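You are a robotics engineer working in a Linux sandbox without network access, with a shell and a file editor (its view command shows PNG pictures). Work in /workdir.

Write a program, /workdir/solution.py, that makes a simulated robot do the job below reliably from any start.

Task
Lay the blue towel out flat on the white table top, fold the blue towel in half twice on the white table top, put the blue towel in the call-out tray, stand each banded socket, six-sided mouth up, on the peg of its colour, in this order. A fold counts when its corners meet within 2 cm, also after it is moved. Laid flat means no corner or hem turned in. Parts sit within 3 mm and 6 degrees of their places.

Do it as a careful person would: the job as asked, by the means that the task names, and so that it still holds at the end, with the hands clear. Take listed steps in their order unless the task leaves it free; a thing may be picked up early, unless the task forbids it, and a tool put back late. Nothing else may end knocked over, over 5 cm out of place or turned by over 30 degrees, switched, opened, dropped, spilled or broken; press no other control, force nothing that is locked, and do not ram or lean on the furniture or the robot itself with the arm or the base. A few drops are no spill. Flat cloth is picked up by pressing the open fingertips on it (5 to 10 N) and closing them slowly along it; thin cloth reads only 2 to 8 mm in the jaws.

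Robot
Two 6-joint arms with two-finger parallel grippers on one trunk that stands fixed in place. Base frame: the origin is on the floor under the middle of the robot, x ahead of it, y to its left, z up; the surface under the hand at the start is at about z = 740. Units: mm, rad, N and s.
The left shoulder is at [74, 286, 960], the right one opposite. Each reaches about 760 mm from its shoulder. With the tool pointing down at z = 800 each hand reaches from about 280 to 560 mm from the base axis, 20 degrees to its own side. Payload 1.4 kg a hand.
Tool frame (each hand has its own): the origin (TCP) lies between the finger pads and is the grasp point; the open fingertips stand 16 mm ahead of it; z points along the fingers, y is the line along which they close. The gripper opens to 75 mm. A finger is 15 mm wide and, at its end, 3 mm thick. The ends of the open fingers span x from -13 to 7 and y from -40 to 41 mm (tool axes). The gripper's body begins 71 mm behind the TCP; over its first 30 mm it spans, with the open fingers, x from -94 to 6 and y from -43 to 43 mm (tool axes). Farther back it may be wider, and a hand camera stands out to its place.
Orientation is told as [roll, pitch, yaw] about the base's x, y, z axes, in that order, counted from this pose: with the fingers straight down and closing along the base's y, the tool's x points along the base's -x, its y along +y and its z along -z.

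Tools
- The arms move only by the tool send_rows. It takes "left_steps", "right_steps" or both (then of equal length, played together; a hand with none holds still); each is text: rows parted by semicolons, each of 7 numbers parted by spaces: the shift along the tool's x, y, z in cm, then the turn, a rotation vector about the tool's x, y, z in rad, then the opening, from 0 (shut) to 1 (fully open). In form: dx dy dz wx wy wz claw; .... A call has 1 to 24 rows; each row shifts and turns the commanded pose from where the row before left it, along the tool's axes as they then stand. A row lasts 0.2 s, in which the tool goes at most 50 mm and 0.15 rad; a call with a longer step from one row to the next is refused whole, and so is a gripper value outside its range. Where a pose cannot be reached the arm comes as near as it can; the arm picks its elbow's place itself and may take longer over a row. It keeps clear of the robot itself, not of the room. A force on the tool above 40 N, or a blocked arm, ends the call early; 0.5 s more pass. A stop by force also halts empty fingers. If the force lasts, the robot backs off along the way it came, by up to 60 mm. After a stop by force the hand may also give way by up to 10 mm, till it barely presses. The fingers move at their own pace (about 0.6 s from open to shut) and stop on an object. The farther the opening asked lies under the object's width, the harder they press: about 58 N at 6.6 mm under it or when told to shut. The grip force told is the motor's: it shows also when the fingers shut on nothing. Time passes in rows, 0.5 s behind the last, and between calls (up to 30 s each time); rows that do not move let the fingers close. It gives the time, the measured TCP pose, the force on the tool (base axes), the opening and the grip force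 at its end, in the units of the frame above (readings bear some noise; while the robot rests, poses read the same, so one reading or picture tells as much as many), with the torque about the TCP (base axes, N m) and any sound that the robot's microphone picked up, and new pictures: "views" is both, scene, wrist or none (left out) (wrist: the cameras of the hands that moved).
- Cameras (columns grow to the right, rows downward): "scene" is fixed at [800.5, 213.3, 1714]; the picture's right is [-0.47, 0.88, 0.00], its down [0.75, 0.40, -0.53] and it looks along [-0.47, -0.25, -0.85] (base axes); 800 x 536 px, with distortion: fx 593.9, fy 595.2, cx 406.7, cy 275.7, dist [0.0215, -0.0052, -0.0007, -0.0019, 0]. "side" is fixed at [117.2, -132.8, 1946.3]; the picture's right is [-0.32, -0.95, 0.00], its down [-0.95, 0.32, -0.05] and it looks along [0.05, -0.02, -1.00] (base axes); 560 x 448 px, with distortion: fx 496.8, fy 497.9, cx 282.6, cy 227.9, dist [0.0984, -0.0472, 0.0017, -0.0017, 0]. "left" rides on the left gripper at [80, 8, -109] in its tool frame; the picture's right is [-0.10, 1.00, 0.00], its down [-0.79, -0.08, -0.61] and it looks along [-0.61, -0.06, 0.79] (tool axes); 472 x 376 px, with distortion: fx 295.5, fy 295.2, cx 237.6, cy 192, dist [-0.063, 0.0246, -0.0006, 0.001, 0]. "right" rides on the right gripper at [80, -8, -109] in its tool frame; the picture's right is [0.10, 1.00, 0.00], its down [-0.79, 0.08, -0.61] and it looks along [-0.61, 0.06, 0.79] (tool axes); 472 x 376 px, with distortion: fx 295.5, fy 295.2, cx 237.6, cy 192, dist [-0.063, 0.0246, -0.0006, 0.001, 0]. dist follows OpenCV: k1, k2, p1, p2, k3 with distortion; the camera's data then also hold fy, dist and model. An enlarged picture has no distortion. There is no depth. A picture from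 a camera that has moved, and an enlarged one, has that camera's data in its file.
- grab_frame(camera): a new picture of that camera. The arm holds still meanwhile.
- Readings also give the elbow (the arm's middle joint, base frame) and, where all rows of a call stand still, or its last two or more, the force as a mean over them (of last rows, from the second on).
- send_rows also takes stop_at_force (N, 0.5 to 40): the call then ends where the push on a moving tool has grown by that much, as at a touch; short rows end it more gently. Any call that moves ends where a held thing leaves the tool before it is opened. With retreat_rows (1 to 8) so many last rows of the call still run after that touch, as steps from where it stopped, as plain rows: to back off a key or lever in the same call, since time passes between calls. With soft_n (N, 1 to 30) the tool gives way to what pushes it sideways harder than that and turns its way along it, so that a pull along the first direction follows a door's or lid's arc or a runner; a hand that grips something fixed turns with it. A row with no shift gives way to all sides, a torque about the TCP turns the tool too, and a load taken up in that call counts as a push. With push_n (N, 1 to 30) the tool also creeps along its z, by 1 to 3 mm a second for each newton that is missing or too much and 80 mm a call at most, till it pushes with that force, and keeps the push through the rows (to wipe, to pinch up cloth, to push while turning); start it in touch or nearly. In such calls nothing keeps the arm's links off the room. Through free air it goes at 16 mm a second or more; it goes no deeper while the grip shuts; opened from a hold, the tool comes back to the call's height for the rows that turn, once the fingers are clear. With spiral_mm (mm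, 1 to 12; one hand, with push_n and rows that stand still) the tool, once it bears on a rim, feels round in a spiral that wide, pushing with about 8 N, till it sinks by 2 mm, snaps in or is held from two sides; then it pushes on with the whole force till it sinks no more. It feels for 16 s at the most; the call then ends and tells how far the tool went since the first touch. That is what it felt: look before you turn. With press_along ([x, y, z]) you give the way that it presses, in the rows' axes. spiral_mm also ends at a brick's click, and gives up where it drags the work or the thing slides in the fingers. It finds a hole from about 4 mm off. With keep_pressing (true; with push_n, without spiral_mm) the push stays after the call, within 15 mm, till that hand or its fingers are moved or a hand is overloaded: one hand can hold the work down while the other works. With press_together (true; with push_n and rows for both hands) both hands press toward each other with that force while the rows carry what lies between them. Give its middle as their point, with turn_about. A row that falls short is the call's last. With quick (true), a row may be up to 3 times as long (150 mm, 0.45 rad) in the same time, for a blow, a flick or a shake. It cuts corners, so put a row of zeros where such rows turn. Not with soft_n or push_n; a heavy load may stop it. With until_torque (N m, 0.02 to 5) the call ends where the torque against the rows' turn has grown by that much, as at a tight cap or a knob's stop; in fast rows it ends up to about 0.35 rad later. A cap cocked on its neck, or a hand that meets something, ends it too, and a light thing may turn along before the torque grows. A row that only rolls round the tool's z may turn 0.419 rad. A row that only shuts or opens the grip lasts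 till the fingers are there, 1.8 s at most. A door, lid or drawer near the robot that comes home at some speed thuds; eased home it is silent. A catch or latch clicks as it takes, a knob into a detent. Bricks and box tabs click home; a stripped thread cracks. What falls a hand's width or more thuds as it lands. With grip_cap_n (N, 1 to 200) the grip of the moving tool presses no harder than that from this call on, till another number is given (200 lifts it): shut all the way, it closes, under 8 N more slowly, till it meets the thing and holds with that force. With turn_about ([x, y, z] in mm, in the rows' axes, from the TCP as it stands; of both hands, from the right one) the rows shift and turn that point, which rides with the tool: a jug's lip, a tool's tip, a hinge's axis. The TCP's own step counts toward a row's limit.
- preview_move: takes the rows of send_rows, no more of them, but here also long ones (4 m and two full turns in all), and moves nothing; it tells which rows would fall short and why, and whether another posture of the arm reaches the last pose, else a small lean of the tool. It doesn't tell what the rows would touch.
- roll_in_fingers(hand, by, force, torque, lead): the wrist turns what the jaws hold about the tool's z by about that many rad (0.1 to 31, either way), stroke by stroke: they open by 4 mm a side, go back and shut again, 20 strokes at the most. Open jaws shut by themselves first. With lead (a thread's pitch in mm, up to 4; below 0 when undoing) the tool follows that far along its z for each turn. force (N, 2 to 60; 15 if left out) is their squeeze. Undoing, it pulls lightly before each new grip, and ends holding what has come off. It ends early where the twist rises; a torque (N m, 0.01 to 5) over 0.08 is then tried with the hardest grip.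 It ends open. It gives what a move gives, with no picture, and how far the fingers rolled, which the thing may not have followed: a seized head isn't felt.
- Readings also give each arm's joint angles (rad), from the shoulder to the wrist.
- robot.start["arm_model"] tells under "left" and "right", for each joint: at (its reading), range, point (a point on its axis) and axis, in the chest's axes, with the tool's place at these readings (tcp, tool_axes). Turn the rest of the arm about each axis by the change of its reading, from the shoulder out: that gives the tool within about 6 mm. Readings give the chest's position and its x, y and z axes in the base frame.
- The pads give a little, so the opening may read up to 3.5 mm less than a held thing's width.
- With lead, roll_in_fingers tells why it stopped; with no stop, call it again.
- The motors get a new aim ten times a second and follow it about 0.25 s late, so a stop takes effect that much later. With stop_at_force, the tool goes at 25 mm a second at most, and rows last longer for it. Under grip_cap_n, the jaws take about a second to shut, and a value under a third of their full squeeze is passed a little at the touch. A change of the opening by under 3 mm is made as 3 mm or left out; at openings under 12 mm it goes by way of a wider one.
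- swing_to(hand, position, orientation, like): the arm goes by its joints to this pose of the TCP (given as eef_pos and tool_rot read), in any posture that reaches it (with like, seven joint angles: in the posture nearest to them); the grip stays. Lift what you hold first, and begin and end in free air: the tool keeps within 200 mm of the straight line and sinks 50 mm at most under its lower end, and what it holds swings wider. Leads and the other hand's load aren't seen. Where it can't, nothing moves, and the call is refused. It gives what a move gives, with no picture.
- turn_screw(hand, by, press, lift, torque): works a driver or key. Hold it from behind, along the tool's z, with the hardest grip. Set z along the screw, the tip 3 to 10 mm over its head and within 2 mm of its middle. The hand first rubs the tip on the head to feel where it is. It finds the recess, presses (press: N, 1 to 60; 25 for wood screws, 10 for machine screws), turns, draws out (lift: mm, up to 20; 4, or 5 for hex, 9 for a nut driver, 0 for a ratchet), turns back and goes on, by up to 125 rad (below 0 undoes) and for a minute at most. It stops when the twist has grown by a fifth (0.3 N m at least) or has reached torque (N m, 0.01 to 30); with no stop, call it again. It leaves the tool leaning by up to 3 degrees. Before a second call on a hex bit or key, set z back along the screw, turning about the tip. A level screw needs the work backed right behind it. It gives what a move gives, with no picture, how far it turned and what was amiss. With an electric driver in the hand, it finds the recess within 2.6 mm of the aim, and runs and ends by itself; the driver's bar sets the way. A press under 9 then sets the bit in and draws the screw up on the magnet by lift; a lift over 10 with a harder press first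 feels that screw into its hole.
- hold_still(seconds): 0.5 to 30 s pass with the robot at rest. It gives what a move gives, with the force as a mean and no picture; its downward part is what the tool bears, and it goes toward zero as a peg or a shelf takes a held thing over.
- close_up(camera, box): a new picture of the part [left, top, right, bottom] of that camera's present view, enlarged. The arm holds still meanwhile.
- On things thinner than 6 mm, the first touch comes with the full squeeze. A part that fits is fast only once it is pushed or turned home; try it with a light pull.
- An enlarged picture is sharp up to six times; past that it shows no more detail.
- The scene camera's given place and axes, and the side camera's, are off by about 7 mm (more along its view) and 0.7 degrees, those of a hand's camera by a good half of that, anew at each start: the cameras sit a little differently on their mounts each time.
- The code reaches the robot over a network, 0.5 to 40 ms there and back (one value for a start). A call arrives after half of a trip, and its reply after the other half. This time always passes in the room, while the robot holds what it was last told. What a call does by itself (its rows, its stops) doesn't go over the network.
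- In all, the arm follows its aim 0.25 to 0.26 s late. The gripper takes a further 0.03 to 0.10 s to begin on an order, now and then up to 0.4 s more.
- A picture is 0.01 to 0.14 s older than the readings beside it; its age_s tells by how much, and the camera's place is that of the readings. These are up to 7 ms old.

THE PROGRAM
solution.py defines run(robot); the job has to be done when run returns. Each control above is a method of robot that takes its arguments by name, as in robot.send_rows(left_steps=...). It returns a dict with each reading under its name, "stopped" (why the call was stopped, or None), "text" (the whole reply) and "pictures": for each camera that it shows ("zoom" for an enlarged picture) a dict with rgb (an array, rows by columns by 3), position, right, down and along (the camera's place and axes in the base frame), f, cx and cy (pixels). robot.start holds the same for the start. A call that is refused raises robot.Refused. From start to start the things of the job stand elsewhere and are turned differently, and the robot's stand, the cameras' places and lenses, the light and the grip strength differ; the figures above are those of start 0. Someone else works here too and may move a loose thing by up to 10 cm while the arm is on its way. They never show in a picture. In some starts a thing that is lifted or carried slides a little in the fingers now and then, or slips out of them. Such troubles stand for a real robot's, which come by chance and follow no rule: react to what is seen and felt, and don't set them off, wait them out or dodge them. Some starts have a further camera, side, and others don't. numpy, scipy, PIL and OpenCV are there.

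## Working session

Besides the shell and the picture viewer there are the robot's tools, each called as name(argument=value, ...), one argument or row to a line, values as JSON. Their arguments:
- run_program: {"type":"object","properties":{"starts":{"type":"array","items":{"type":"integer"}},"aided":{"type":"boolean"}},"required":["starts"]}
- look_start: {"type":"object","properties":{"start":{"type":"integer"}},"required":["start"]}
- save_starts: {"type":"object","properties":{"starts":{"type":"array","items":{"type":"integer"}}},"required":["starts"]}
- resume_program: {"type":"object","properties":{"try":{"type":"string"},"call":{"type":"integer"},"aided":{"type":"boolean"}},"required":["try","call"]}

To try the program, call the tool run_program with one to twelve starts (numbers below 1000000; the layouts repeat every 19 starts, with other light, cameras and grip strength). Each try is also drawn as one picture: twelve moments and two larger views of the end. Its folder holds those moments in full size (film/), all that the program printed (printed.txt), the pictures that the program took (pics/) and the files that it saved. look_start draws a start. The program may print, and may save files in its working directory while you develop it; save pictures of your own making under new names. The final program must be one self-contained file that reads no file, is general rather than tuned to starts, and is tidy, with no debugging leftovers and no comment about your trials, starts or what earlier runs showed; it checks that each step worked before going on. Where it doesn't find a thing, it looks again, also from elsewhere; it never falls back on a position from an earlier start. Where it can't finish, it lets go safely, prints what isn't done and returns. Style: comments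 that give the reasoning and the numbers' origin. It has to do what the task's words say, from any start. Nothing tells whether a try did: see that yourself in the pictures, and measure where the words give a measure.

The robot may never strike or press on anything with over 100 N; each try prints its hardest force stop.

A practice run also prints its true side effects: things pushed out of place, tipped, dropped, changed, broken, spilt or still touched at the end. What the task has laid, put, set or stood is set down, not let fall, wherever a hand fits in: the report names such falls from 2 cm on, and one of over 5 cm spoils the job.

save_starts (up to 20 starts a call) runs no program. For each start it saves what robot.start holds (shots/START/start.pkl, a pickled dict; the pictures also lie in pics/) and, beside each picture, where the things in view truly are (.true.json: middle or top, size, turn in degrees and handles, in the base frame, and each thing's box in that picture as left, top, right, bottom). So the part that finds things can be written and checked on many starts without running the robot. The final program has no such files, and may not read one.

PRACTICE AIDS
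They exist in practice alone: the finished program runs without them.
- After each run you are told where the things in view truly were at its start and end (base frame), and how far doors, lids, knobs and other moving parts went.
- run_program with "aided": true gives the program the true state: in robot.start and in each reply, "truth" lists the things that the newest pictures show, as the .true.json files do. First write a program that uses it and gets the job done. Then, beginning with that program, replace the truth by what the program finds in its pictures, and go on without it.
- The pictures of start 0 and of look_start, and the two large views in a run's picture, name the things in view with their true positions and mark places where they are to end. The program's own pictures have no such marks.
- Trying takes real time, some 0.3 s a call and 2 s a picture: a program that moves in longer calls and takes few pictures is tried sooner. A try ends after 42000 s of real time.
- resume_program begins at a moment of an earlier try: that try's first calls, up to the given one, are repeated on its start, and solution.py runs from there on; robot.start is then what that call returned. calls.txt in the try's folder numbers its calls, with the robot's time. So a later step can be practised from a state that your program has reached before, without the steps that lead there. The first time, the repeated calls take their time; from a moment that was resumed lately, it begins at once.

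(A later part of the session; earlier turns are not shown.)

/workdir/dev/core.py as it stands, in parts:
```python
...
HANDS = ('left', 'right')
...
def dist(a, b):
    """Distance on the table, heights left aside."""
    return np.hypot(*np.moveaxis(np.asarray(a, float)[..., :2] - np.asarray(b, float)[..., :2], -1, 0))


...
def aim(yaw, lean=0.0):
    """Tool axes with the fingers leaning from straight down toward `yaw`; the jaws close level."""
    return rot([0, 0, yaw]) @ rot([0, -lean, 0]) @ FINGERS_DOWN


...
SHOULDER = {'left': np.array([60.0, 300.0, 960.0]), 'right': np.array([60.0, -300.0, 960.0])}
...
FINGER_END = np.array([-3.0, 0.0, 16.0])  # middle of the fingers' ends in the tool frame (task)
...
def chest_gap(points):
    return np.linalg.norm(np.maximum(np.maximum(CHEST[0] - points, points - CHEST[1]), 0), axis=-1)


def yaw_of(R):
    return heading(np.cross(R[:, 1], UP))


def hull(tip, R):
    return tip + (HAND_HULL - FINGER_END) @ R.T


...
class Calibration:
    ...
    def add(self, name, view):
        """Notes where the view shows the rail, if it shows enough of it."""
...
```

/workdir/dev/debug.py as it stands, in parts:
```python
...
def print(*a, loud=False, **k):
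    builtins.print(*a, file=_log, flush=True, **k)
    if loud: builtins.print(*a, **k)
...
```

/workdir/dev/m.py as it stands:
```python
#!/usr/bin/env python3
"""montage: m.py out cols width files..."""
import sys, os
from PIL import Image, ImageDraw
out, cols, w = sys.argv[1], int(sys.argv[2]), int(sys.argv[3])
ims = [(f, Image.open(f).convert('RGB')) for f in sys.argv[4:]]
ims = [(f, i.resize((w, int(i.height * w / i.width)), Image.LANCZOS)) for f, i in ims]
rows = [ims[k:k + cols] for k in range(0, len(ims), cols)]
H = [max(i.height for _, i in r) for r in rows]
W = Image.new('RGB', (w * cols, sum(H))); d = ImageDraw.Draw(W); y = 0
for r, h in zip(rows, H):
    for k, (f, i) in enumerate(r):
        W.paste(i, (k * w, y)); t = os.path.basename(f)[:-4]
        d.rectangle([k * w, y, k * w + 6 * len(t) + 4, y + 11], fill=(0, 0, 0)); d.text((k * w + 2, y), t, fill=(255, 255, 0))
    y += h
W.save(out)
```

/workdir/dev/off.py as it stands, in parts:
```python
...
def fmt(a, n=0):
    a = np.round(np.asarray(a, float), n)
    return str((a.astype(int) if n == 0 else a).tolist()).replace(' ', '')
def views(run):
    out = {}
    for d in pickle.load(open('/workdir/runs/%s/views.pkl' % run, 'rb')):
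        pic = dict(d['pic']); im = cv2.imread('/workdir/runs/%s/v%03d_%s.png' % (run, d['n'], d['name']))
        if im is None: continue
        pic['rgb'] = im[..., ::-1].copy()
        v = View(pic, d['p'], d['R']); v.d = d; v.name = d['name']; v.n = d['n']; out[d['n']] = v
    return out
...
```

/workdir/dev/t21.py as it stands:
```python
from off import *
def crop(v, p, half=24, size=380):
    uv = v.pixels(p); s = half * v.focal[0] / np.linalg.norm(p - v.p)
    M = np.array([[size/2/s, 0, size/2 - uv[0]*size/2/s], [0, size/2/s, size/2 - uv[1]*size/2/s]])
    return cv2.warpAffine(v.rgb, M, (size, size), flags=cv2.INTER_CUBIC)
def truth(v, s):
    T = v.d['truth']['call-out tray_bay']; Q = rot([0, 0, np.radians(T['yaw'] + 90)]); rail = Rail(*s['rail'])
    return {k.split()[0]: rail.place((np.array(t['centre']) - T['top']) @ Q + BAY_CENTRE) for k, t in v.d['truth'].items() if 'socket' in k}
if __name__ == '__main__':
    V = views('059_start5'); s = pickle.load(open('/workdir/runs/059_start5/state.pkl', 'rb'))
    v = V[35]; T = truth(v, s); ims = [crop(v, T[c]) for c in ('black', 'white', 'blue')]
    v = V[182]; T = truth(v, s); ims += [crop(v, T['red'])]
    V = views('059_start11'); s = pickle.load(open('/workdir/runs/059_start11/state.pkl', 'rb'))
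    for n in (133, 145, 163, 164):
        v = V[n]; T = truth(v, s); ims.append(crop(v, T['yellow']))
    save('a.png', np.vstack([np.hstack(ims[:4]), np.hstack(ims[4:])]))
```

```bash
cd /workdir && cat src/64_fold.py src/45_table.py dev/debug.py dev/p29.py
```

```text
# ----------------------------------------------------------------------------------------------
# Folding the towel and putting it in the tray
# ----------------------------------------------------------------------------------------------

TURNS = (np.pi / 2, -np.pi / 2)  # between the way that the jaws close and the hand's yaw


class Towel(Laying):
    """A fold is made by pinching the towel along its middle and lifting it: the ridge becomes the crease,
    and the halves hang corner to corner. Then it is drawn onto the table by the crease."""

    def __init__(self, shop):
        super().__init__(shop)
        self.tray_ways = self.ways_into_tray()
        self.table_way = self.way_onto_table() if self.tray_ways else (None, None)
        if self.table_way[0] is None:
            raise GiveUp('no hand reaches from the towel to the tray')

    def fold_lengthwise(self, outline):
        rig, lane = self.rig, self.lane
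        box = outline.rectangle(lane.side)
        ends = np.array([box[0] + box[3], box[1] + box[2]]) / 2
        along, inset = unit(ends[1] - ends[0]), 22.0
        spots = ends + np.outer([inset, -inset], along)
        span, drop = dist(*spots), (TOWEL_SHORT - PINCH_OPENING) / 2
        # Each hand keeps one lean all the way, so as not to wring the crease; that limits the way's length.
        for first in range(250, 160, -10):
            way = [(first, drop + 35), (first, drop + 16), (first - min(first - 140, 80), drop - 18), (60, 22), (40, SET_DOWN)]
            points = {hand: [lane.place(out, inset + side, up) for out, up in way] for hand, side in zip(HANDS, (0, span))}
            leans = {hand: rig.least_lean(hand, points[hand] + [spot, spot + 90 * UP], heading(lane.side)) for hand, spot in zip(HANDS, spots)}
            if None not in leans.values():
                break
        else:
            return False
        print('fold1', first, leans)
        if not self.pinch_at(outline, {hand: (spot, aim(heading(along), leans[hand])) for hand, spot in zip(HANDS, spots)}, 100):
            return False
        snap(self, 'pinched')
        if not self.carry({hand: [(at_height(rig.tip(hand), CLOTH_Z + drop + 40), rig.axes(hand))] for hand in HANDS}, speed=100):
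            return False
        snap(self, 'lifted')
        if not self.carry({hand: [(point, aim(heading(lane.side), leans[hand])) for point in points[hand]] for hand in HANDS}, speed=100):
            return False
        snap(self, 'laid')
        self.let_go(HANDS, -lane.out)
        self.middle = lane.place(100, TOWEL_LONG / 2)
        return True

    def way_down(self, hand, end, forward, turn, way, leans, most):
        """Strain and poses of a hand that draws the packet forward onto its bed, or None.

        `way` lists the distance before the end, the height and how far the fingers should trail;
        they trail more, up to `most`, where the arm needs that for its reach.
        """
        choices = []
        for lean in leans:
            R, poses, strain = aim(heading(forward) + turn, lean), [], 3 * abs(lean)
            for back, up, least in way[::-1]:
                tip = end - back * forward + up * UP
                trail = next((t for t in np.arange(least, most, 0.1) if self.rig.room(hand, tip, trailing(R, forward, t)) > 0.05), None)
                if trail is None:
                    break
                poses.insert(0, (tip, trailing(R, forward, trail)))
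                strain += trail - least
            else:
                choices.append((strain, poses))
        return min(choices, key=lambda choice: choice[0], default=None)

    def ways_into_tray(self):
        """(strain, poses, hand, turn, forward) of all ways along the bay, the easiest first.

        The packet hangs 180 mm deep from its spine, which comes to lie 40 mm beyond the fingers.
        """
        rail, ways = self.shop.rail, []
        for hand in HANDS:
            for forward in (rail.R[:, 1], -rail.R[:, 1]):
                for turn in TURNS:
                    for run in (225, 205, 185):
                        way = self.way_down(hand, rail.place(BAY_CENTRE) + 105 * forward, forward, turn,
                                            [(run, 200, 0.2), (run - 110, 152, 0.3), (40, 45, 0.5), (0, 16, 0.5)], (0, 0.15, -0.15, 0.3, -0.3), 1.35)
                        if way:
                            ways.append((way[0] + (225 - run) / 50, way[1], hand, turn, forward))
        return sorted(ways, key=lambda way: way[0])

    def way_into_tray(self, spine, facing):
        """The easiest way for a packet whose spine lies there, and the lean of the hand that pinches it."""
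        choices, leans = [], {}
        for way in self.tray_ways:
            hand, turn = way[2:4]
            if (hand, turn) not in leans:
                leans[hand, turn] = self.rig.least_lean(hand, [spine, spine + 120 * UP], heading(facing) + turn)
            if leans[hand, turn] is not None:
                choices.append((way[0] + 5 * abs(leans[hand, turn]), way[1:], leans[hand, turn]))
        return min(choices, key=lambda choice: choice[0], default=None)

    def way_onto_table(self):
        """Poses and direction in which the right hand lays the twice folded towel down, for the hand that takes it on.

        Hems stick where they touch the table. So the lowest one, 215 mm under the fingers, meets it on a
        gentle slope, and the packet is drawn on its tail as far as there is room, which combs the layers.
        """
        lane, shop, best = self.lane, self.shop, (np.inf, None, None)
        for end in (lane.place(out, side) for out in range(70, 240, 40) for side in range(30, 440, 40)):
            for forward in map(toward, np.radians(range(0, 360, 15))):
                for turn in TURNS:
                    aside = toward(heading(forward) + turn)  # the packet spans 115 mm against this and 70 along it
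                    for run in (430, 360, 300):
                        swept = np.array([end - back * forward + step * aside for back in np.linspace(-45, run + 30, 8) for step in (-115, -20, 70)])
                        if (430 - run) / 100 >= best[0] or shop.gap(swept).min() < 15 or not shop.is_open_table(swept).all():
                            continue
                        way = self.way_down('right', end, forward, turn, [(run, 240, 0.2), (run - 155, 170, 0.2), (120, 150, 0.2),
                                                                          (40, 45, 0.5), (0, 16, 0.5)], [0], 0.75)
                        if way:
                            strain = way[0] + (430 - run) / 100
                            onward = strain + self.tray_ways[0][0] < best[0] and self.way_into_tray(end + 20 * forward - 40 * aside, forward)
                            if onward and strain + onward[0] < best[0]:
                                best = strain + onward[0], way[1], forward
                            break
        print('way onto table', best[0], best[1] and fmt([p[0] for p in best[1]]), best[1] and fmt([np.arccos(-p[1][2, 2]) for p in best[1]], 2))
        return best[1:]

    def fold_across(self, outline):
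        """The right hand makes the second fold."""
        rig = self.rig
        box = outline.rectangle(self.lane.side)
        out = np.cross(UP, unit(box[1] + box[2] - box[0] - box[3]))
        spot = box.mean(0) + Q.get('a2', 40) * out  # the first crease is stiff, and carries the ridge across from the open side
        lean = rig.least_lean('right', [spot, spot + 180 * UP], heading(out))
        if lean is None or not self.pinch_at(outline, {'right': (spot, aim(heading(out), lean))}, 180, Q.get('o2', 56.0), Q.get('f2', 15.0)):
            return False
        snap(self, 'pinched')
        return self.draw_down('right', *self.table_way, 270)

    def draw_down(self, hand, poses, forward, clear):
        """Lifts what the hand holds to `clear` mm over the table, leads it through the poses and lets go."""
        rig = self.rig
        if not self.carry({hand: [rig.within_reach(hand, at_height(rig.tip(hand), TABLE_Z + clear), rig.axes(hand))]}, speed=100):
            return False
        snap(self, 'lifted')
        over = rig.within_reach(hand, at_height(poses[0][0], TABLE_Z + clear), poses[0][1], 0.03)
        if not self.carry({hand: [over, poses[0]]}, speed=120, rest=4):
            return False
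        snap(self, 'over')
        if not (self.carry({hand: poses[1:-1]}, speed=150) and self.carry({hand: poses[-1:]}, speed=100)):
            return False
        fingers = poses[-1][1][:, 2]
        rig.jaws[hand] = 26.0
        rig.shift(hand, 11 * np.cross(np.cross(fingers, forward), fingers) / np.linalg.norm(np.cross(fingers, forward)), speed=SLOW, rest=2)  # keeps the lower finger off the bed
        rig.shift(hand, -45 * fingers, speed=SLOW)
        self.middle = poses[-1][0] - 70 * forward
        return True

    def is_folded(self, outline, sides, along):
        box = outline.rectangle(along)
        over = dist(box, np.roll(box, -1, 0)) - np.tile(sides, 2)
        blunt = dist(box[:, None], outline.rim).min(1)
        print('folded? over', fmt(over), 'blunt', fmt(blunt), 'area %.3f' % (outline.area / np.prod(sides)))
        return True

    def put_in_tray(self, outline):
        """Takes the packet by its spine and draws it into the bay.

        Friction alone would not bring up four layers. So one finger rests on them, while the other
        sweeps the spine toward it from the bare table, tilted down by the packet's thickness.
        """
        box = outline.rectangle(self.table_way[1])
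        facing = unit(box[1] + box[2] - box[0] - box[3])
        opening, deep = 70.0, 50.0
        spot = (box[1] + box[2]) / 2 - facing * (deep - opening / 2)
        choice = self.way_into_tray(spot, facing)
        if choice is None:
            return False
        _, (poses, hand, turn, forward), lean = choice
        print('into tray', hand, turn, lean, fmt([p[0] for p in poses]), fmt([np.arccos(-p[1][2, 2]) for p in poses], 2))
        if not self.pinch_at(outline, {hand: (spot, trailing(aim(heading(facing) + turn, lean), facing, 0.1))}, 120, opening, 8.0, -facing, 8.0):
            return False
        snap(self, 'pinched')
        return self.draw_down(hand, poses, forward, 250)


# ----------------------------------------------------------------------------------------------
# The room on the table
# ----------------------------------------------------------------------------------------------

SOCKET_BERTH = 65.0  # between a socket's middle and the cloth, as the hanging towel swings and flares
LONGEST_RUN = 410.0  # the towel's width, and some 110 mm over which it is drawn smooth


class TableEdge:
    """The table's front edge: the one long line before the tray that all views put in the same place."""

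    def __init__(self, rail, views):
        """`views` have their poses in the rail's frame."""
        across, along = np.arange(-380.0, -80), np.arange(-420.0, 200, 8)
        best = (-1.0, 0.0, 0.0)
        for slant in np.arange(-0.2, 0.201, 0.01):  # the tray may stand some 10 degrees askew
            points = at_height(np.stack(np.broadcast_arrays(across + slant * along[:, None], along[:, None]), -1), TABLE_Z - RAIL_Z)
            votes = 0
            for view in views:
                light = np.log(20 + view.sample(points).mean(-1))
                slope = np.abs(ndimage.gaussian_filter1d(light, 1.5, order=1, axis=1))
                line = np.nan_to_num(np.minimum(slope, 0.015)).mean(0)
                votes = votes + ndimage.maximum_filter1d(line - ndimage.median_filter(line, 31), 5)
            votes = votes * (np.abs(across - across.mean()) < 130)  # the filters fail at the ends
            best = max(best, (votes.max(), across[votes.argmax()], slant))
        self.point = rail.place([best[1], 0, 0])
        self.inward = rail.R @ unit([1, -best[2], 0])

    def depth(self, points):
        return (np.asarray(points, float) - self.point) @ self.inward


class Lane:
    """Where the towel is laid out: from its near left corner, `out` runs away from the robot and
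    `side` to the right. The left hand holds the left end, the right hand the right end."""

    def __init__(self, rail, edge, sockets):
        x, y, yaw = (a.reshape(-1, 1) for a in np.meshgrid(np.arange(195.0, 400, 10), np.arange(-450.0, 450, 10),
                                                           np.arange(-0.6, 0.61, 0.05)))
        origin = np.c_[x, y, 0 * x + CLOTH_Z]
        out, side = np.c_[np.cos(yaw), np.sin(yaw), 0 * x], np.c_[np.sin(yaw), -np.cos(yaw), 0 * x]
        near_left, far_left = origin, origin + TOWEL_SHORT * out
        near_right, far_right = near_left + TOWEL_DIAGONAL * side, far_left + TOWEL_DIAGONAL * side
        corners = np.array([near_left, far_left, near_right, far_right])
        beside = np.abs(rail.local(corners)[..., 1]).min(0) - TRAY_Y
        one_side = np.ptp(np.sign(rail.local(corners)[..., 1]), axis=0) == 0
        # The gripper's body needs 45 mm before the chest; the hem between the hands needs less.
        passing = origin + side * np.clip((CHEST[0, 1] - y) / side[:, 1:2], 0, TOWEL_DIAGONAL)
        fits = one_side & (beside > 45) & (edge.depth(corners).min(0) > 30) & (passing[:, 0] > CHEST[1, 0] + 15)
        # Held up, the towel may meet the table as far out as the tray and the left arm's 725 mm allow.
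        runs = np.arange(TOWEL_SHORT, LONGEST_RUN, 5)[:, None, None]
        depths = TOWEL_SHORT + 5 * np.cumprod((rail.tray_gap(origin + runs * out) > 25)
                                              & (dist(origin + runs * out + 15 * side, SHOULDER['left']) < 725), 0).sum(0)
        # The near corners are pinched, which takes 100 mm more of the reach than letting go does.
        strain = np.max([dist(near_left, SHOULDER['left']) + 100, dist(far_left, SHOULDER['left']),
                         dist(near_right, SHOULDER['right']) + 60, dist(far_right, SHOULDER['right']), dist(far_left, SHOULDER['right'])], 0)
        cost = np.maximum(strain, 560) + 0.1 * strain - depths + 60 * np.abs(yaw[:, 0]) + 1e4 * ~fits
        for socket in sockets:  # one that stands in the way has to be moved first
            cost = cost + 8 * (self.gap_of(socket - origin, out, side) < SOCKET_BERTH)
        best = cost.argmin()
        if not fits[best]:
            raise GiveUp('there is no room on the table to lay the towel out')
        self.origin, self.out, self.side, self.depth = origin[best], out[best], side[best], depths[best]

    @staticmethod
    def gap_of(offset, out, side):
        u, v = (offset * out).sum(-1), (offset * side).sum(-1)
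        return np.hypot(u - np.clip(u, 0, TOWEL_SHORT), v - np.clip(v, 0, TOWEL_DIAGONAL))

    def gap(self, points):
        return self.gap_of(points - self.origin, self.out, self.side)

    def place(self, out, side, height=0.0):
        return self.origin + out * self.out + side * self.side + height * UP




# ---- dev only ----
import time, pickle
np.set_printoptions(suppress=True, linewidth=200)
def fmt(a, n=0):
    a = np.round(np.asarray(a, float), n)
    return str((a.astype(int) if n == 0 else a).tolist()).replace(' ', '')
import builtins
_log = open('log.txt', 'w') if __name__ != 'offline' else None
def print(*a, loud=False, **k):
    builtins.print(*a, file=_log, flush=True, **k)
    if loud: builtins.print(*a, **k)
class Dbg:
    cal = None
    truth = {}; n = 0; verbose = True; views = []; t0 = time.time(); rig = None
_call = Rig.call
def _dcall(self, control, **a):
    t = time.time(); r = _call(self, control, **a); Dbg.n += 1; Dbg.rig = self
    for th in r.get('truth') or []:
        Dbg.truth[th['name'] + ('_bay' if th['name'] == 'call-out tray' and 'top' in th else '')] = th
    if control == 'send_rows' and (Dbg.verbose or r['stopped']):
        hs = [h for h in HANDS if h + '_steps' in a]
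        print('  #%d t%.0f' % (Dbg.n, r['clock']), 'r%d' % (a[hs[0] + '_steps'].count(';') + 1), ' | '.join('%s %s F%s o%.1f g%.0f' % (h[0], fmt(self.tip(h)), fmt(r[h + '_force']), r[h + '_opening'], r[h + '_gripper_force']) for h in hs), (r['stopped'] or '')[:110])
    return r
Rig.call = _dcall
def _keep(f):
    def g(self, name, *a):
        v = f(self, name, *a)
        Dbg.views.append(dict(n=Dbg.n, name=name, p=v.p, R=v.R, pic={k: x for k, x in v.picture.items() if k != 'rgb'}, poses={h: self.pose(h) for h in HANDS}, truth=dict(Dbg.truth), corners=true_corners(False) if Dbg.cal and Dbg.cal.rail and 'call-out tray_bay' in Dbg.truth else None, opening={h: self.opening(h) for h in HANDS}))
        v.n = Dbg.n; cv2.imwrite('v%03d_%s.png' % (Dbg.n, name), v.rgb[..., ::-1])
        pickle.dump(Dbg.views, open('views.pkl', 'wb'))
        return v
    return g
Rig.look = _keep(Rig.look); Rig.look_at = _keep(Rig.look_at)
def true_corners(show=True):
    t = Dbg.truth.get('blue towel')
    if t is None: return None
    c = mine(t['own_corners'])
    if show: print('     towel', fmt(c), t['lies_open'], 'top', t['top_z'], 'apart', fmt(sorted(np.linalg.norm(c[i] - c[j]) for i in range(4) for j in range(i)), 0)[1:-1].split(',')[1::4])
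    return c
def mine(p):
    T = Dbg.truth['call-out tray_bay']; Q = rot([0, 0, np.radians(T['yaw'] + 90)])
    return Dbg.cal.rail.place((np.asarray(p, float) - T['top']) @ Q + BAY_CENTRE)
_ci = Calibration.__init__
def _dci(self, rig):
    _ci(self, rig); Dbg.cal = self
    for th in rig.robot.start.get('truth') or []:
        Dbg.truth[th['name'] + ('_bay' if th['name'] == 'call-out tray' and 'top' in th else '')] = th
Calibration.__init__ = _dci
def save_state(rig, cal, **more):
    pickle.dump(dict(arms={h: (a.error, a.mount) for h, a in rig.arms.items()}, fixed={n: (v.picture, v.p, v.R) for n, v in rig.fixed.items()},
        lenses={n: v.picture for n, v in rig.lenses.items()}, rail=(*cal.rail.origin[:2], cal.rail.yaw), truth=Dbg.truth, **more), open('state.pkl', 'wb'))
def load_state(robot, path, n=0):
    s = pickle.load(open(path, 'rb'))
    rig = Rig.__new__(Rig); rig.robot = robot; rig.reply = robot.start; rig.arms = {}
    for h in HANDS:
        a = Arm.__new__(Arm); a.hand = h; a.error, a.mount = s['arms'][h]; rig.arms[h] = a
    rig.fixed = {n: View(*v) for n, v in s['fixed'].items()}; rig.lenses = {n: View(p) for n, p in s['lenses'].items()}
    if robot.start is not None and 'left_opening' in robot.start:
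        rig.jaws = {h: 0.0 if robot.start[h + '_gripper_force'] > 3 else robot.start[h + '_opening'] for h in HANDS}
    Dbg.truth.update(s.get('truth', {})); cal = Calibration(rig); cal.rail = Rail(*s['rail']); Dbg.n = n; Dbg.rig = rig
    pickle.dump(s, open('state.pkl', 'wb'))
    return rig, cal, s
def restore(robot):
    """Claims the first queued experiment whose moment matches the clock."""
    import glob, os
    for f in sorted(glob.glob('/workdir/tmp/queue/*.pkl')):
        q = pickle.load(open(f, 'rb'))
        t = float(open('/workdir/runs/%s/calls.txt' % q['run']).read().split('\n')[q['call'] - 1].split()[1])
        if abs(t - robot.start['clock']) < 0.11:
            try: os.rename(f, f + '.done')
            except OSError: continue
            break
    else: raise SystemExit('nothing queued')
    rig, cal, s = load_state(robot, '/workdir/runs/%s/state.pkl' % q['run'], q['call'])
    shop = Shop.__new__(Shop); shop.rig, shop.rail = rig, cal.rail; rig.ground = shop.ground
    shop.edge = TableEdge.__new__(TableEdge); vars(shop.edge).update(s['edge'])
    shop.lane = Lane.__new__(Lane); vars(shop.lane).update(s['lane']); shop.sockets = {COLOURS.index(k) if isinstance(k, str) else k: p for k, p in s['sockets'].items()}; shop.bay_filling = 0.0
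    print('EXP', q, loud=True); Q.update(q)
    return rig, shop, q
def true_sockets(): return {COLOURS.index(k.split()[0]): mine(t['centre']) for k, t in Dbg.truth.items() if 'socket' in k}
def check_sockets(s):
    if not Dbg.truth: return
    T = true_sockets()
    print('   err', ' '.join('%s %s t%d' % (COLOURS[k][:3], fmt(s.places[k] - T[k]) if k in s.places else 'MISSING', Dbg.truth[COLOURS[k] + ' banded socket']['tilt']) for k in T if k not in s.places or np.linalg.norm(s.places[k] - T[k]) > 5 or Dbg.truth[COLOURS[k] + ' banded socket']['tilt'] > 5))
def check_one(k, centre):
    if Dbg.truth: print('   true', fmt(true_sockets()[k] - centre, 1), 't%d' % Dbg.truth[COLOURS[k] + ' banded socket']['tilt'], '#%d' % Dbg.n)
def check_held(k, move):
    if Dbg.truth: print('   would end off by', fmt(true_sockets()[k] + move - Dbg.cal.rail.place(PEGS[k]) - 15 * UP, 1))
_sv = Cloth.survey
def _dsv(self, **k):
    o = _sv(self, **k); print('survey at', Dbg.n, len(o)); true_corners(); return o
Cloth.survey = _dsv
Q = {}
def snap(t, what):
    rig = t.rig; c = np.mean([rig.tip(h) for h in HANDS if t.holds(h)] or [t.middle], 0)
    rig.look_at('scene', [at_height(c, z) + (x, y, 0) for x in (-200, 200) for y in (-260, 260) for z in (740, 850)]); print('SNAP', what, Dbg.n, end=''); true_corners()
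def guarded(f):
    import traceback
    def g(robot):
        try: f(robot)
        except Exception: traceback.print_exc(file=_log); print('CRASH', ' '.join(traceback.format_exc().split('\n')[-5:])[-300:], loud=True)
    return g
def report(shop):
    for k, p in sorted(true_sockets().items()):
        t = Dbg.truth[COLOURS[k] + ' banded socket']; e = p - Dbg.cal.rail.place(PEGS[k]) - 15 * UP
        if np.linalg.norm(e) > 3.5 or t['tilt'] > 3: print('RES', COLOURS[k], fmt(e), t['tilt'], loud=True)
    print('RES end t%.0f' % shop.rig.reply['clock'], 'cpu %.0f' % time.process_time(), loud=True)
@guarded
def run(robot):
    global TIME_LIMIT
    TIME_LIMIT = 750
    rig = Rig(robot); cal = Calibration(rig); Dbg.verbose = False
    cal.run(); shop = Shop(rig, cal); S = Sockets(shop)
    shop.lane = Lane(shop.rail, shop.edge, [])
    save_state(rig, cal, edge=vars(shop.edge), lane=vars(shop.lane), sockets=shop.sockets); print('calibrated at', Dbg.n)
    Dbg.verbose = True
    try:
        S.survey(range(9)); rng = np.random.default_rng(int(rig.tip('left')[0] * 1000 + abs(robot.start['left_eef_pos'][1]) * 10))
        for k, on_rail in zip(rng.permutation(9)[:2], (True, False)):   # practice: lay two sockets down
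            plan = k in S.places and S.plan(k, None)
            if not plan: continue
            (hand, yaw, lean), (goal, y2, l2) = plan
            if S.hover(hand, k, yaw, lean) and S.take(k, yaw, lean):
                spot = shop.rail.place([rng.uniform(-25, 15), rng.uniform(-130, 30), 0]) if on_rail else S.free_spots(k, shop.rail.place([-130, -200, 0]), None, 70)[0]
                y = heading(spot - SHOULDER[hand]) + rng.uniform(-.6, .6); l = lean + 0.8 if lean < 0.1 else lean - 0.7
                S.carry(k, spot, aim(y, l)); rig.go(hand, spot + 30 * UP, speed=SLOW); rig.set_jaws(hand, [50] * 4); rig.shift(hand, 80 * UP); print('DROPPED', COLOURS[k])
        print('RES left', S.stand_all(), fmt(S.failures), loud=True)
    except GiveUp as e: print(e, loud=True)
    rig.park(); rig.look('scene'); report(shop)
```

```bash
cd /workdir && cut -c1-170 runs/061_start1/log.txt | head -60; ls runs/061_start1 | head -30
```

```text
calibrated at 32
tray scene 0.92 0.83 [0.2,-0.0,0.2] 0.002
tray side 0.88 0.81 [0.2,0.0,0.3] 0.003
sockets 6 red 0.59 blu 0.55 gre 0.49 yel 0.64 pur 0.45 ora 0.57 whi 0.64 bla 0.66 pin 0.55
   err ora [-2,-2,-4] t0
  #41 t99 r24 l [218,318,841] F[2,0,0] o75.1 g0 
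  #42 t99 r6 l [218,318,841] F[2,0,0] o75.1 g0 
  #43 t101 r6 l [211,180,803] F[0,0,2] o75.1 g0 
inspect yellow 0.55 rival 0.19 moved [-0.2,0.2,0.5] axis [0.04,-0.01,1.0]
   true [0.9,1.1,0.0] t0 #44
  hex 0.61 square 0.06 facing 0.93
  #45 t103 r3 l [209,178,779] F[1,0,0] o42.1 g0 
  #46 t104 r3 l [210,178,752] F[0,0,2] o42.1 g0 
  #47 t106 r3 l [210,178,752] F[0,0,0] o17.0 g52 
  #48 t110 r20 l [311,-171,804] F[-4,7,0] o17.0 g53 
  #49 t111 r3 l [311,-171,771] F[-1,0,1] o17.0 g52 
  #50 t113 r4 l [311,-170,770] F[1,-1,-1] o50.0 g0 
  #51 t114 r2 l [310,-169,849] F[-2,2,-2] o50.0 g0 
DROPPED yellow
  #52 t119 r24 l [87,543,951] F[-1,-4,-2] o75.1 g0 
  #53 t120 r1 l [52,559,953] F[1,-5,-2] o75.1 g0 
tray scene 0.92 0.83 [0.2,-0.0,0.2] 0.002
tray side 0.88 0.80 [0.2,0.0,0.2] 0.003
sockets 6 red 0.59 blu 0.54 gre 0.49 yel 0.34_ pur 0.45 ora 0.58 whi 0.63 bla 0.68 pin 0.56
   err yel [0,0,0] t90 ora [-2,-2,-4] t0
PLAN pink ('left', '[-1.56,-0.0]', '[357,-66,773]', '[-1.49,-0.0]')
  #62 t150 r24 l [215,332,848] F[2,0,-1] o75.1 g0 
  #63 t151 r6 l [215,328,846] F[2,1,0] o75.1 g0 
  #64 t156 r23 l [53,562,948] F[0,-4,-2] o75.1 g0 
tray scene 0.92 0.83 [0.2,-0.0,0.2] 0.002
tray side 0.88 0.81 [0.2,0.0,0.2] 0.003
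sockets 6 pin 0.55
   err yel [0,0,0] t90 ora [-2,-2,-4] t0
PLAN pink ('left', '[-1.56,-0.0]', '[357,-66,773]', '[-1.49,-0.0]')
  #73 t165 r24 l [219,314,841] F[2,0,0] o75.1 g0 
  #74 t166 r6 l [218,313,840] F[2,0,0] o75.1 g0 
  #75 t172 r24 l [65,549,946] F[0,-5,-3] o75.1 g0 
  #76 t172 r1 l [54,558,950] F[0,-3,-1] o75.1 g0 
tray scene 0.92 0.83 [0.2,-0.0,0.2] 0.002
tray side 0.88 0.80 [0.2,0.0,0.2] 0.003
sockets 6 pin 0.56
   err yel [0,0,0] t90 ora [-2,-2,-4] t0
PLAN pink ('left', '[-1.56,0.1]', '[357,-66,773]', '[-1.34,0.1]')
  #85 t181 r24 l [216,326,847] F[-2,1,0] o75.1 g0 
  #86 t182 r6 l [216,326,847] F[-2,0,0] o75.1 g0 
  #87 t187 r23 l [52,560,949] F[0,-4,-2] o75.1 g0 
tray scene 0.92 0.83 [0.2,-0.0,0.2] 0.002
tray side 0.88 0.80 [0.2,0.0,0.2] 0.003
sockets 6 pin 0.55
   err yel [0,0,0] t90 ora [-2,-2,-4] t0
PLAN pink ('left', '[-1.56,0.1]', '[357,-66,773]', '[-1.34,0.1]')
  #96 t196 r24 l [215,328,847] F[-1,0,1] o75.1 g0 
  #97 t197 r6 l [216,327,846] F[0,1,0] o75.1 g0 
  #98 t202 r23 l [53,561,950] F[0,-4,-3] o75.1 g0 
tray scene 0.92 0.83 [0.2,-0.0,0.2] 0.002
tray side 0.88 0.80 [0.2,0.0,0.2] 0.003
sockets 6 pin 0.55
   err yel [0,0,0] t90 ora [-2,-2,-4] t0
PLAN pink ('left', '[1.29,-0.0]', '[357,-66,773]', '[-1.34,-0.0]')
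  #107 t208 r11 l [214,359,855] F[1,2,1] o75.1 g0 
calls.txt
film
film.png
log.txt
pics
printed.txt
solution.py
state.pkl
v002_scene.png
v003_scene.png
v004_side.png
v006_left.png
v008_left.png
v010_left.png
v012_left.png
v014_left.png
v016_left.png
v019_right.png
v021_right.png
v023_right.png
v025_right.png
v027_right.png
v029_right.png
v031_right.png
v033_scene.png
v034_side.png
v035_scene.png
v036_scene.png
v037_scene.png
v038_side.png
```

```bash
cd /workdir && cut -c1-170 runs/061_start10/log.txt | head -70; cat dev/off.py | head -30; cat dev/t25.py
```

```text
calibrated at 34
tray scene 1.01 0.81 [0.2,-0.0,0.4] 0.002
tray side 1.02 0.82 [-0.3,-0.2,0.1] 0.002
sockets 6 red 0.72 blu 0.72 gre 0.52 yel 0.35 pur 0.60 ora 0.63 whi 0.64 bla 0.55 pin 0.62
   err 
  #43 t104 r20 l [617,210,804] F[-1,0,0] o75.0 g0 
inspect orange 0.64 rival 0.24 moved [4.4,-1.8,-0.5] axis [0.02,-0.01,1.0]
   true [-2.2,1.5,2.1] t0 #44
  hex 0.62 square 0.08 facing 0.52
  #45 t106 r3 l [619,213,778] F[-4,1,1] o45.0 g0 
  #46 t107 r3 l [622,213,752] F[-6,1,4] o45.0 g0 
  #47 t108 r3 l [623,213,752] F[-4,-1,2] o19.5 g56 
  #48 t112 r16 l [543,-56,806] F[3,-3,0] o19.5 g56 
  #49 t113 r2 l [544,-53,787] F[-3,3,0] o19.5 g56 
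  #50 t114 r4 l [544,-53,787] F[-2,1,0] o50.4 g0 
  #51 t115 r2 l [543,-52,862] F[-1,1,-2] o50.4 g0 
DROPPED orange
  #52 t118 r9 l [727,174,804] F[13,-1,-2] o75.0 g0 
inspect black 0.08 rival 0.13 moved [5.4,1.8,-0.5] axis [0.03,0.03,1.0]
   true [-3.4,-2.2,1.2] t0 #53
  #54 t124 r24 l [52,560,942] F[0,-2,-1] o75.0 g0 
tray scene 1.01 0.80 [0.2,-0.1,0.4] 0.002
tray side 1.01 0.80 [-0.3,-0.2,-0.0] 0.003
sockets 6 red 0.72 blu 0.72 gre 0.52 yel 0.36 pur 0.60 ora 0.41_ whi 0.64 bla 0.45 pin 0.64
   err ora [-3,0,1] t90
PLAN pink ('left', '[-0.22,0.7]', '[494,-89,773]', '[0.17,0.7]')
  #63 t156 r22 l [637,165,800] F[-3,1,2] o75.0 g0 
inspect pink 0.00 rival 0.00 moved [-0.0,0.0,-0.0] axis [0.0,-0.0,1.0]
   true [-55.6,13.4,0.8] t0 #64
  #65 t161 r21 l [60,561,948] F[0,-4,-2] o75.0 g0 
tray scene 1.01 0.80 [0.2,-0.1,0.4] 0.002
tray side 1.01 0.80 [-0.3,-0.2,-0.0] 0.003
sockets 6 pin 0.46
   err ora [-3,0,1] t90
PLAN pink ('left', '[0.53,0.5]', '[494,-89,773]', '[-1.18,0.5]')
  #74 t169 r18 l [570,181,802] F[-4,1,0] o75.0 g0 
inspect pink 0.65 rival 0.10 moved [0.3,0.5,0.3] axis [0.02,0.0,1.0]
   true [1.1,-0.8,0.5] t0 #75
  hex 0.59 square 0.04 facing 0.57
  #76 t171 r3 l [582,187,780] F[-4,0,0] o51.0 g0 
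  #77 t172 r3 l [581,187,754] F[2,0,1] o51.0 g0 
  #78 t173 r3 l [582,188,753] F[2,-2,2] o25.8 g56 
  #79 t178 r19 l [495,-94,809] F[9,-9,-2] o25.8 g56 
  rail 0.77 [4.5,-4.5,2.8]
import sys, pickle, glob, json
sys.path.insert(0, '/workdir/dev')
from core import *
np.set_printoptions(suppress=True, linewidth=200, precision=1)
def fmt(a, n=0):
    a = np.round(np.asarray(a, float), n)
    return str((a.astype(int) if n == 0 else a).tolist()).replace(' ', '')
def views(run):
    out = {}
    for d in pickle.load(open('/workdir/runs/%s/views.pkl' % run, 'rb')):
        pic = dict(d['pic']); im = cv2.imread('/workdir/runs/%s/v%03d_%s.png' % (run, d['n'], d['name']))
        if im is None: continue
        pic['rgb'] = im[..., ::-1].copy()
        v = View(pic, d['p'], d['R']); v.d = d; v.name = d['name']; v.n = d['n']; out[d['n']] = v
    return out
def start(n): return pickle.load(open('/workdir/shots/%d/start.pkl' % n, 'rb'))
def save(name, rgb): cv2.imwrite('/workdir/tmp/' + name, np.clip(np.nan_to_num(rgb), 0, 255).astype(np.uint8)[..., ::-1])
"""t25.py RUN:n:k ... : crop round the true socket k in view n, with the best local fit drawn"""
from t23 import *
def pose_of(v, s, k):
    T = truth(v, s); t = v.d['truth'][COLOURS[k] + ' banded socket']; return T[COLOURS[k]], t
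def draw(v, k, c, a, S, colour):
    fr = S.frames(c[None], a[None])[0]; im = v.rgb.copy()
    for p in v.pixels(c + socket_outline(k)[:, :3] @ fr): cv2.circle(im, tuple(int(x * 8) for x in p), 10, colour, -1, cv2.LINE_AA, 3)
    return im
if __name__ == '__main__':
    ims = []; C = {}
    for a in sys.argv[1:]:
        run, n, k = a.split(':'); n, k = int(n), int(k)
        if run not in C: C[run] = world(run)
        V, s, shop = C[run]; v = V[n]; c, t = pose_of(v, s, k); S = Sight(v, c)
        fits = S.search(k, Plan(c - 15 * UP, 18, 1.0).points().reshape(-1, 3), [UP], 2) + [S.refine(k, c, UP, np.eye(3) * 3, 0.05)]
        print(a, v.name, v.size, ['%.2f %s' % (f[0], fmt(f[1] - c)) for f in fits], 'band %.2f' % S.band(k, fits[-1][1][None], S.frames(fits[-1][1][None], fits[-1][2][None]))[0], 'busy %.2f white %.0f' % (S.clutter(c), S.white))
        v.rgb = draw(v, k, *fits[-1][1:], S, (0, 255, 255)); ims.append(crop(v, c, 34, 380))
    ims += [ims[0] * 0] * (-len(ims) % 4)
    save('a.png', np.vstack([np.hstack(ims[i:i + 4]) for i in range(0, len(ims), 4)]))
```

```bash
cd /workdir && python3 dev/m.py tmp/a.png 2 500 runs/061_start10/v053_left.png runs/061_start10/v044_left.png && cat dev/t23.py | head -40
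```

```text
from t21 import *
import core, time, builtins
core.fmt = fmt; core.check_sockets = lambda s: None; core.check_one = lambda *a: None
def world(run):
    V = views(run); s = pickle.load(open('/workdir/runs/%s/state.pkl' % run, 'rb'))
    rig = Rig.__new__(Rig); rig.arms = {}
    for h in HANDS:
        a = Arm.__new__(Arm); a.hand = h; a.error, a.mount = s['arms'][h]; rig.arms[h] = a
    shop = Shop.__new__(Shop); shop.rig, shop.rail = rig, Rail(*s['rail']); rig.ground = shop.ground; shop.bay_filling = 0
    shop.edge = TableEdge.__new__(TableEdge); vars(shop.edge).update(s['edge']); shop.sockets = {}
    rig.park = lambda *a: None; shop.follow_tray = lambda: None
    return V, s, shop
if __name__ == '__main__':
  for run in ('059_start0', '059_start3', '059_start5', '059_start11'):
    V, s, shop = world(run); S = Sockets(shop)
    first = [v for v in V.values() if v.name in ('scene', 'side') and 25 < v.n < 42]
    for v in first: v.p = v.p + 4 * UP
    S.looks = lambda: iter([[Sight(v, v.on_level(v.size / 2, 750.)) for v in first]])
    t = time.time(); S.survey(); T = truth(first[-1], s); print(run, '%.1f s' % (time.time() - t), [fmt(S.places[k] - T[COLOURS[k]]) for k in sorted(S.places)])
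    t = time.time()
    for k in range(8, -1, -1):
        p = S.plan(k, None); print('  ', COLOURS[k][:3], p and (p[0][0][0] + fmt(p[0][1:], 1) + fmt(p[1][1], 1) + ('' if dist(p[1][0], S.peg(k)) < 1 else ' RELAY')), end=''); S.places[k] = S.peg(k)
    print('  %.1f s' % (time.time() - t), len(S.free_spots(0, [0, 0])))
```

View /workdir/tmp/a.png

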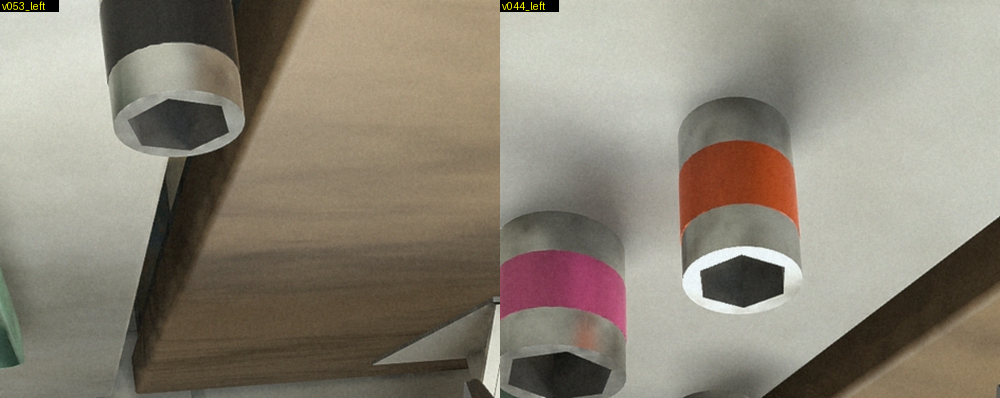

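```bash
cd /workdir/dev && cat > t32.py <<'EOF'
from off import *
rows=[]
for f in sorted(glob.glob('/workdir/runs/0[1-6]*/views.pkl')):
    try: V=pickle.load(open(f,'rb'))
    except Exception: continue
    for d in V:
        if 'opening' not in d or 'poses' not in d: continue
        for h in HANDS:
            tip,R=d['poses'][h]; o=d['opening'][h]/2
            F=np.array([(x,s*(o+3+0.33*b),-b) for x in (-8,8) for s in (-1,1) for b in (0,35,70)])
            gf=chest_gap(tip+F@R.T).min(); gh=chest_gap(hull(tip,R)).min()
            P=hull(tip,R); sh=dist(P[P[:,2]<1050],SHOULDER[h]).min(initial=300)
            rows.append((gf,gh,sh,f.split('/')[-2],d['n'],h[0],fmt(tip),'%.2f'%yaw_of(R),'%.2f'%np.arccos(-R[2,2])))
for k in range(3):
    print('fingers hull shoulder'.split()[k]); seen=set()
    for r in sorted(rows,key=lambda r:r[k])[:60]:
        if (r[3],r[6]) in seen or len(seen)>6: continue
        seen.add((r[3],r[6])); print('  %.0f %.0f %.0f'%r[:3],*r[3:])
EOF
python3 t32.py; grep -n "PLAN\|inspect" ../runs/061_start1/log.txt | tail -4
```

```text
fingers
  10 32 300 051_start5 170 l [214,-321,806] -1.72 0.65
  11 32 300 051_start5 172 l [214,-321,807] -1.72 0.65
  12 17 57 016_start14 61 r [206,-373,777] -0.61 0.03
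  13 34 300 051_start5 165 l [212,-318,815] -1.72 0.66
  13 35 300 051_start5 167 l [212,-319,816] -1.72 0.66
  15 51 104 060_start16 90 l [183,182,805] -0.29 0.30
  16 47 115 016_start11 69 r [214,-251,805] -1.12 0.10
hull
  21 6 101 058_start12 165 r [190,-394,739] -1.03 0.37
  29 8 104 057_start12 165 r [193,-402,740] -1.01 0.33
  44 12 61 059_start0 113 l [212,265,751] -0.23 0.00
  31 13 144 059_start0 39 l [190,135,752] -0.01 0.00
  30 14 300 059_start0 181 l [204,-157,753] -0.37 0.00
  12 17 57 016_start14 61 r [206,-373,777] -0.61 0.03
  27 22 41 015_start3 72 r [186,-248,777] 0.01 0.05
shoulder
  27 22 41 015_start3 72 r [186,-248,777] 0.01 0.05
  12 17 57 016_start14 61 r [206,-373,777] -0.61 0.03
  17 36 58 016_start11 104 r [203,-376,798] -0.60 0.03
  46 33 61 059_start0 118 l [212,264,779] -0.23 0.00
  44 12 61 059_start0 113 l [212,265,751] -0.23 0.00
  32 56 65 015_start3 59 r [194,-247,805] 0.11 0.20
  61 60 68 059_start11 155 l [224,340,802] 0.13 0.00
51:PLAN pink ('left', '[-1.56,0.1]', '[357,-66,773]', '[-1.34,0.1]')
59:PLAN pink ('left', '[1.29,-0.0]', '[357,-66,773]', '[-1.34,-0.0]')
66:PLAN pink ('left', '[0.69,-0.2]', '[357,-66,773]', '[-2.09,-0.2]')
68:inspect pink 0.35 rival 0.23 moved [2.0,3.4,0.0] axis [0.02,-0.01,1.0]
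```

```bash
cd /workdir/dev && cat > t32.py <<'EOF'
from off import *
rows=[]
W=np.array([(x,y,z) for x in (-60,0) for y in (-70,70) for z in (-60,-100)],float)
def sh(h,tip,R):
    P=tip+(W-FINGER_END)@R.T; return dist(P[P[:,2]<1050],SHOULDER[h]).min(initial=300)
for f in sorted(glob.glob('/workdir/runs/0[1-6]*/views.pkl')):
    try: V=pickle.load(open(f,'rb'))
    except Exception: continue
    for d in V:
        if 'opening' not in d or 'poses' not in d: continue
        for h in HANDS:
            tip,R=d['poses'][h]
            rows.append((sh(h,tip,R),f.split('/')[-2],d['n'],h[0],fmt(tip),'%.2f'%yaw_of(R),'%.2f'%np.arccos(-R[2,2]), int(d['opening'][h])))
seen=set()
for r in sorted(rows,key=lambda r:r[0])[:80]:
    if (r[1],r[4]) in seen or len(seen)>9: continue
    seen.add((r[1],r[4])); print('  %.0f'%r[0],*r[1:])
for tip,y in (([215,330,847],-1.2),([215,330,847],-1.56),([214,359,855],1.29)): print(sh('left',np.array(tip,float),aim(y)))
EOF
python3 t32.py; sed -n '62,63p;107p' ../runs/061_start1/calls.txt | cut -c1-400
```

```text
  94 016_start11 69 r [214,-251,805] -1.12 0.10 74
  96 060_start1 52 l [217,315,842] -1.08 0.01 75
  105 016_start11 86 r [235,-300,805] -1.59 0.00 75
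  106 016_start11 114 r [235,-319,805] -1.60 0.00 75
  113 060_start16 56 l [194,238,805] 0.47 0.20 75
  115 015_start8 48 r [248,-221,805] -1.74 0.00 75
  116 015_start5 45 r [238,-357,805] -1.89 0.01 74
  118 015_start5 38 r [239,-356,808] -1.88 0.01 75
  118 039_start11 156 r [279,-200,843] -1.82 0.66 75
  120 061_start1 118 l [212,264,807] 0.68 0.21 75
88.9810293799749
90.00493144599416
114.38190041437078
62 150.2 s send_rows
63 150.9 s send_rows
107 207.7 s send_rows
```

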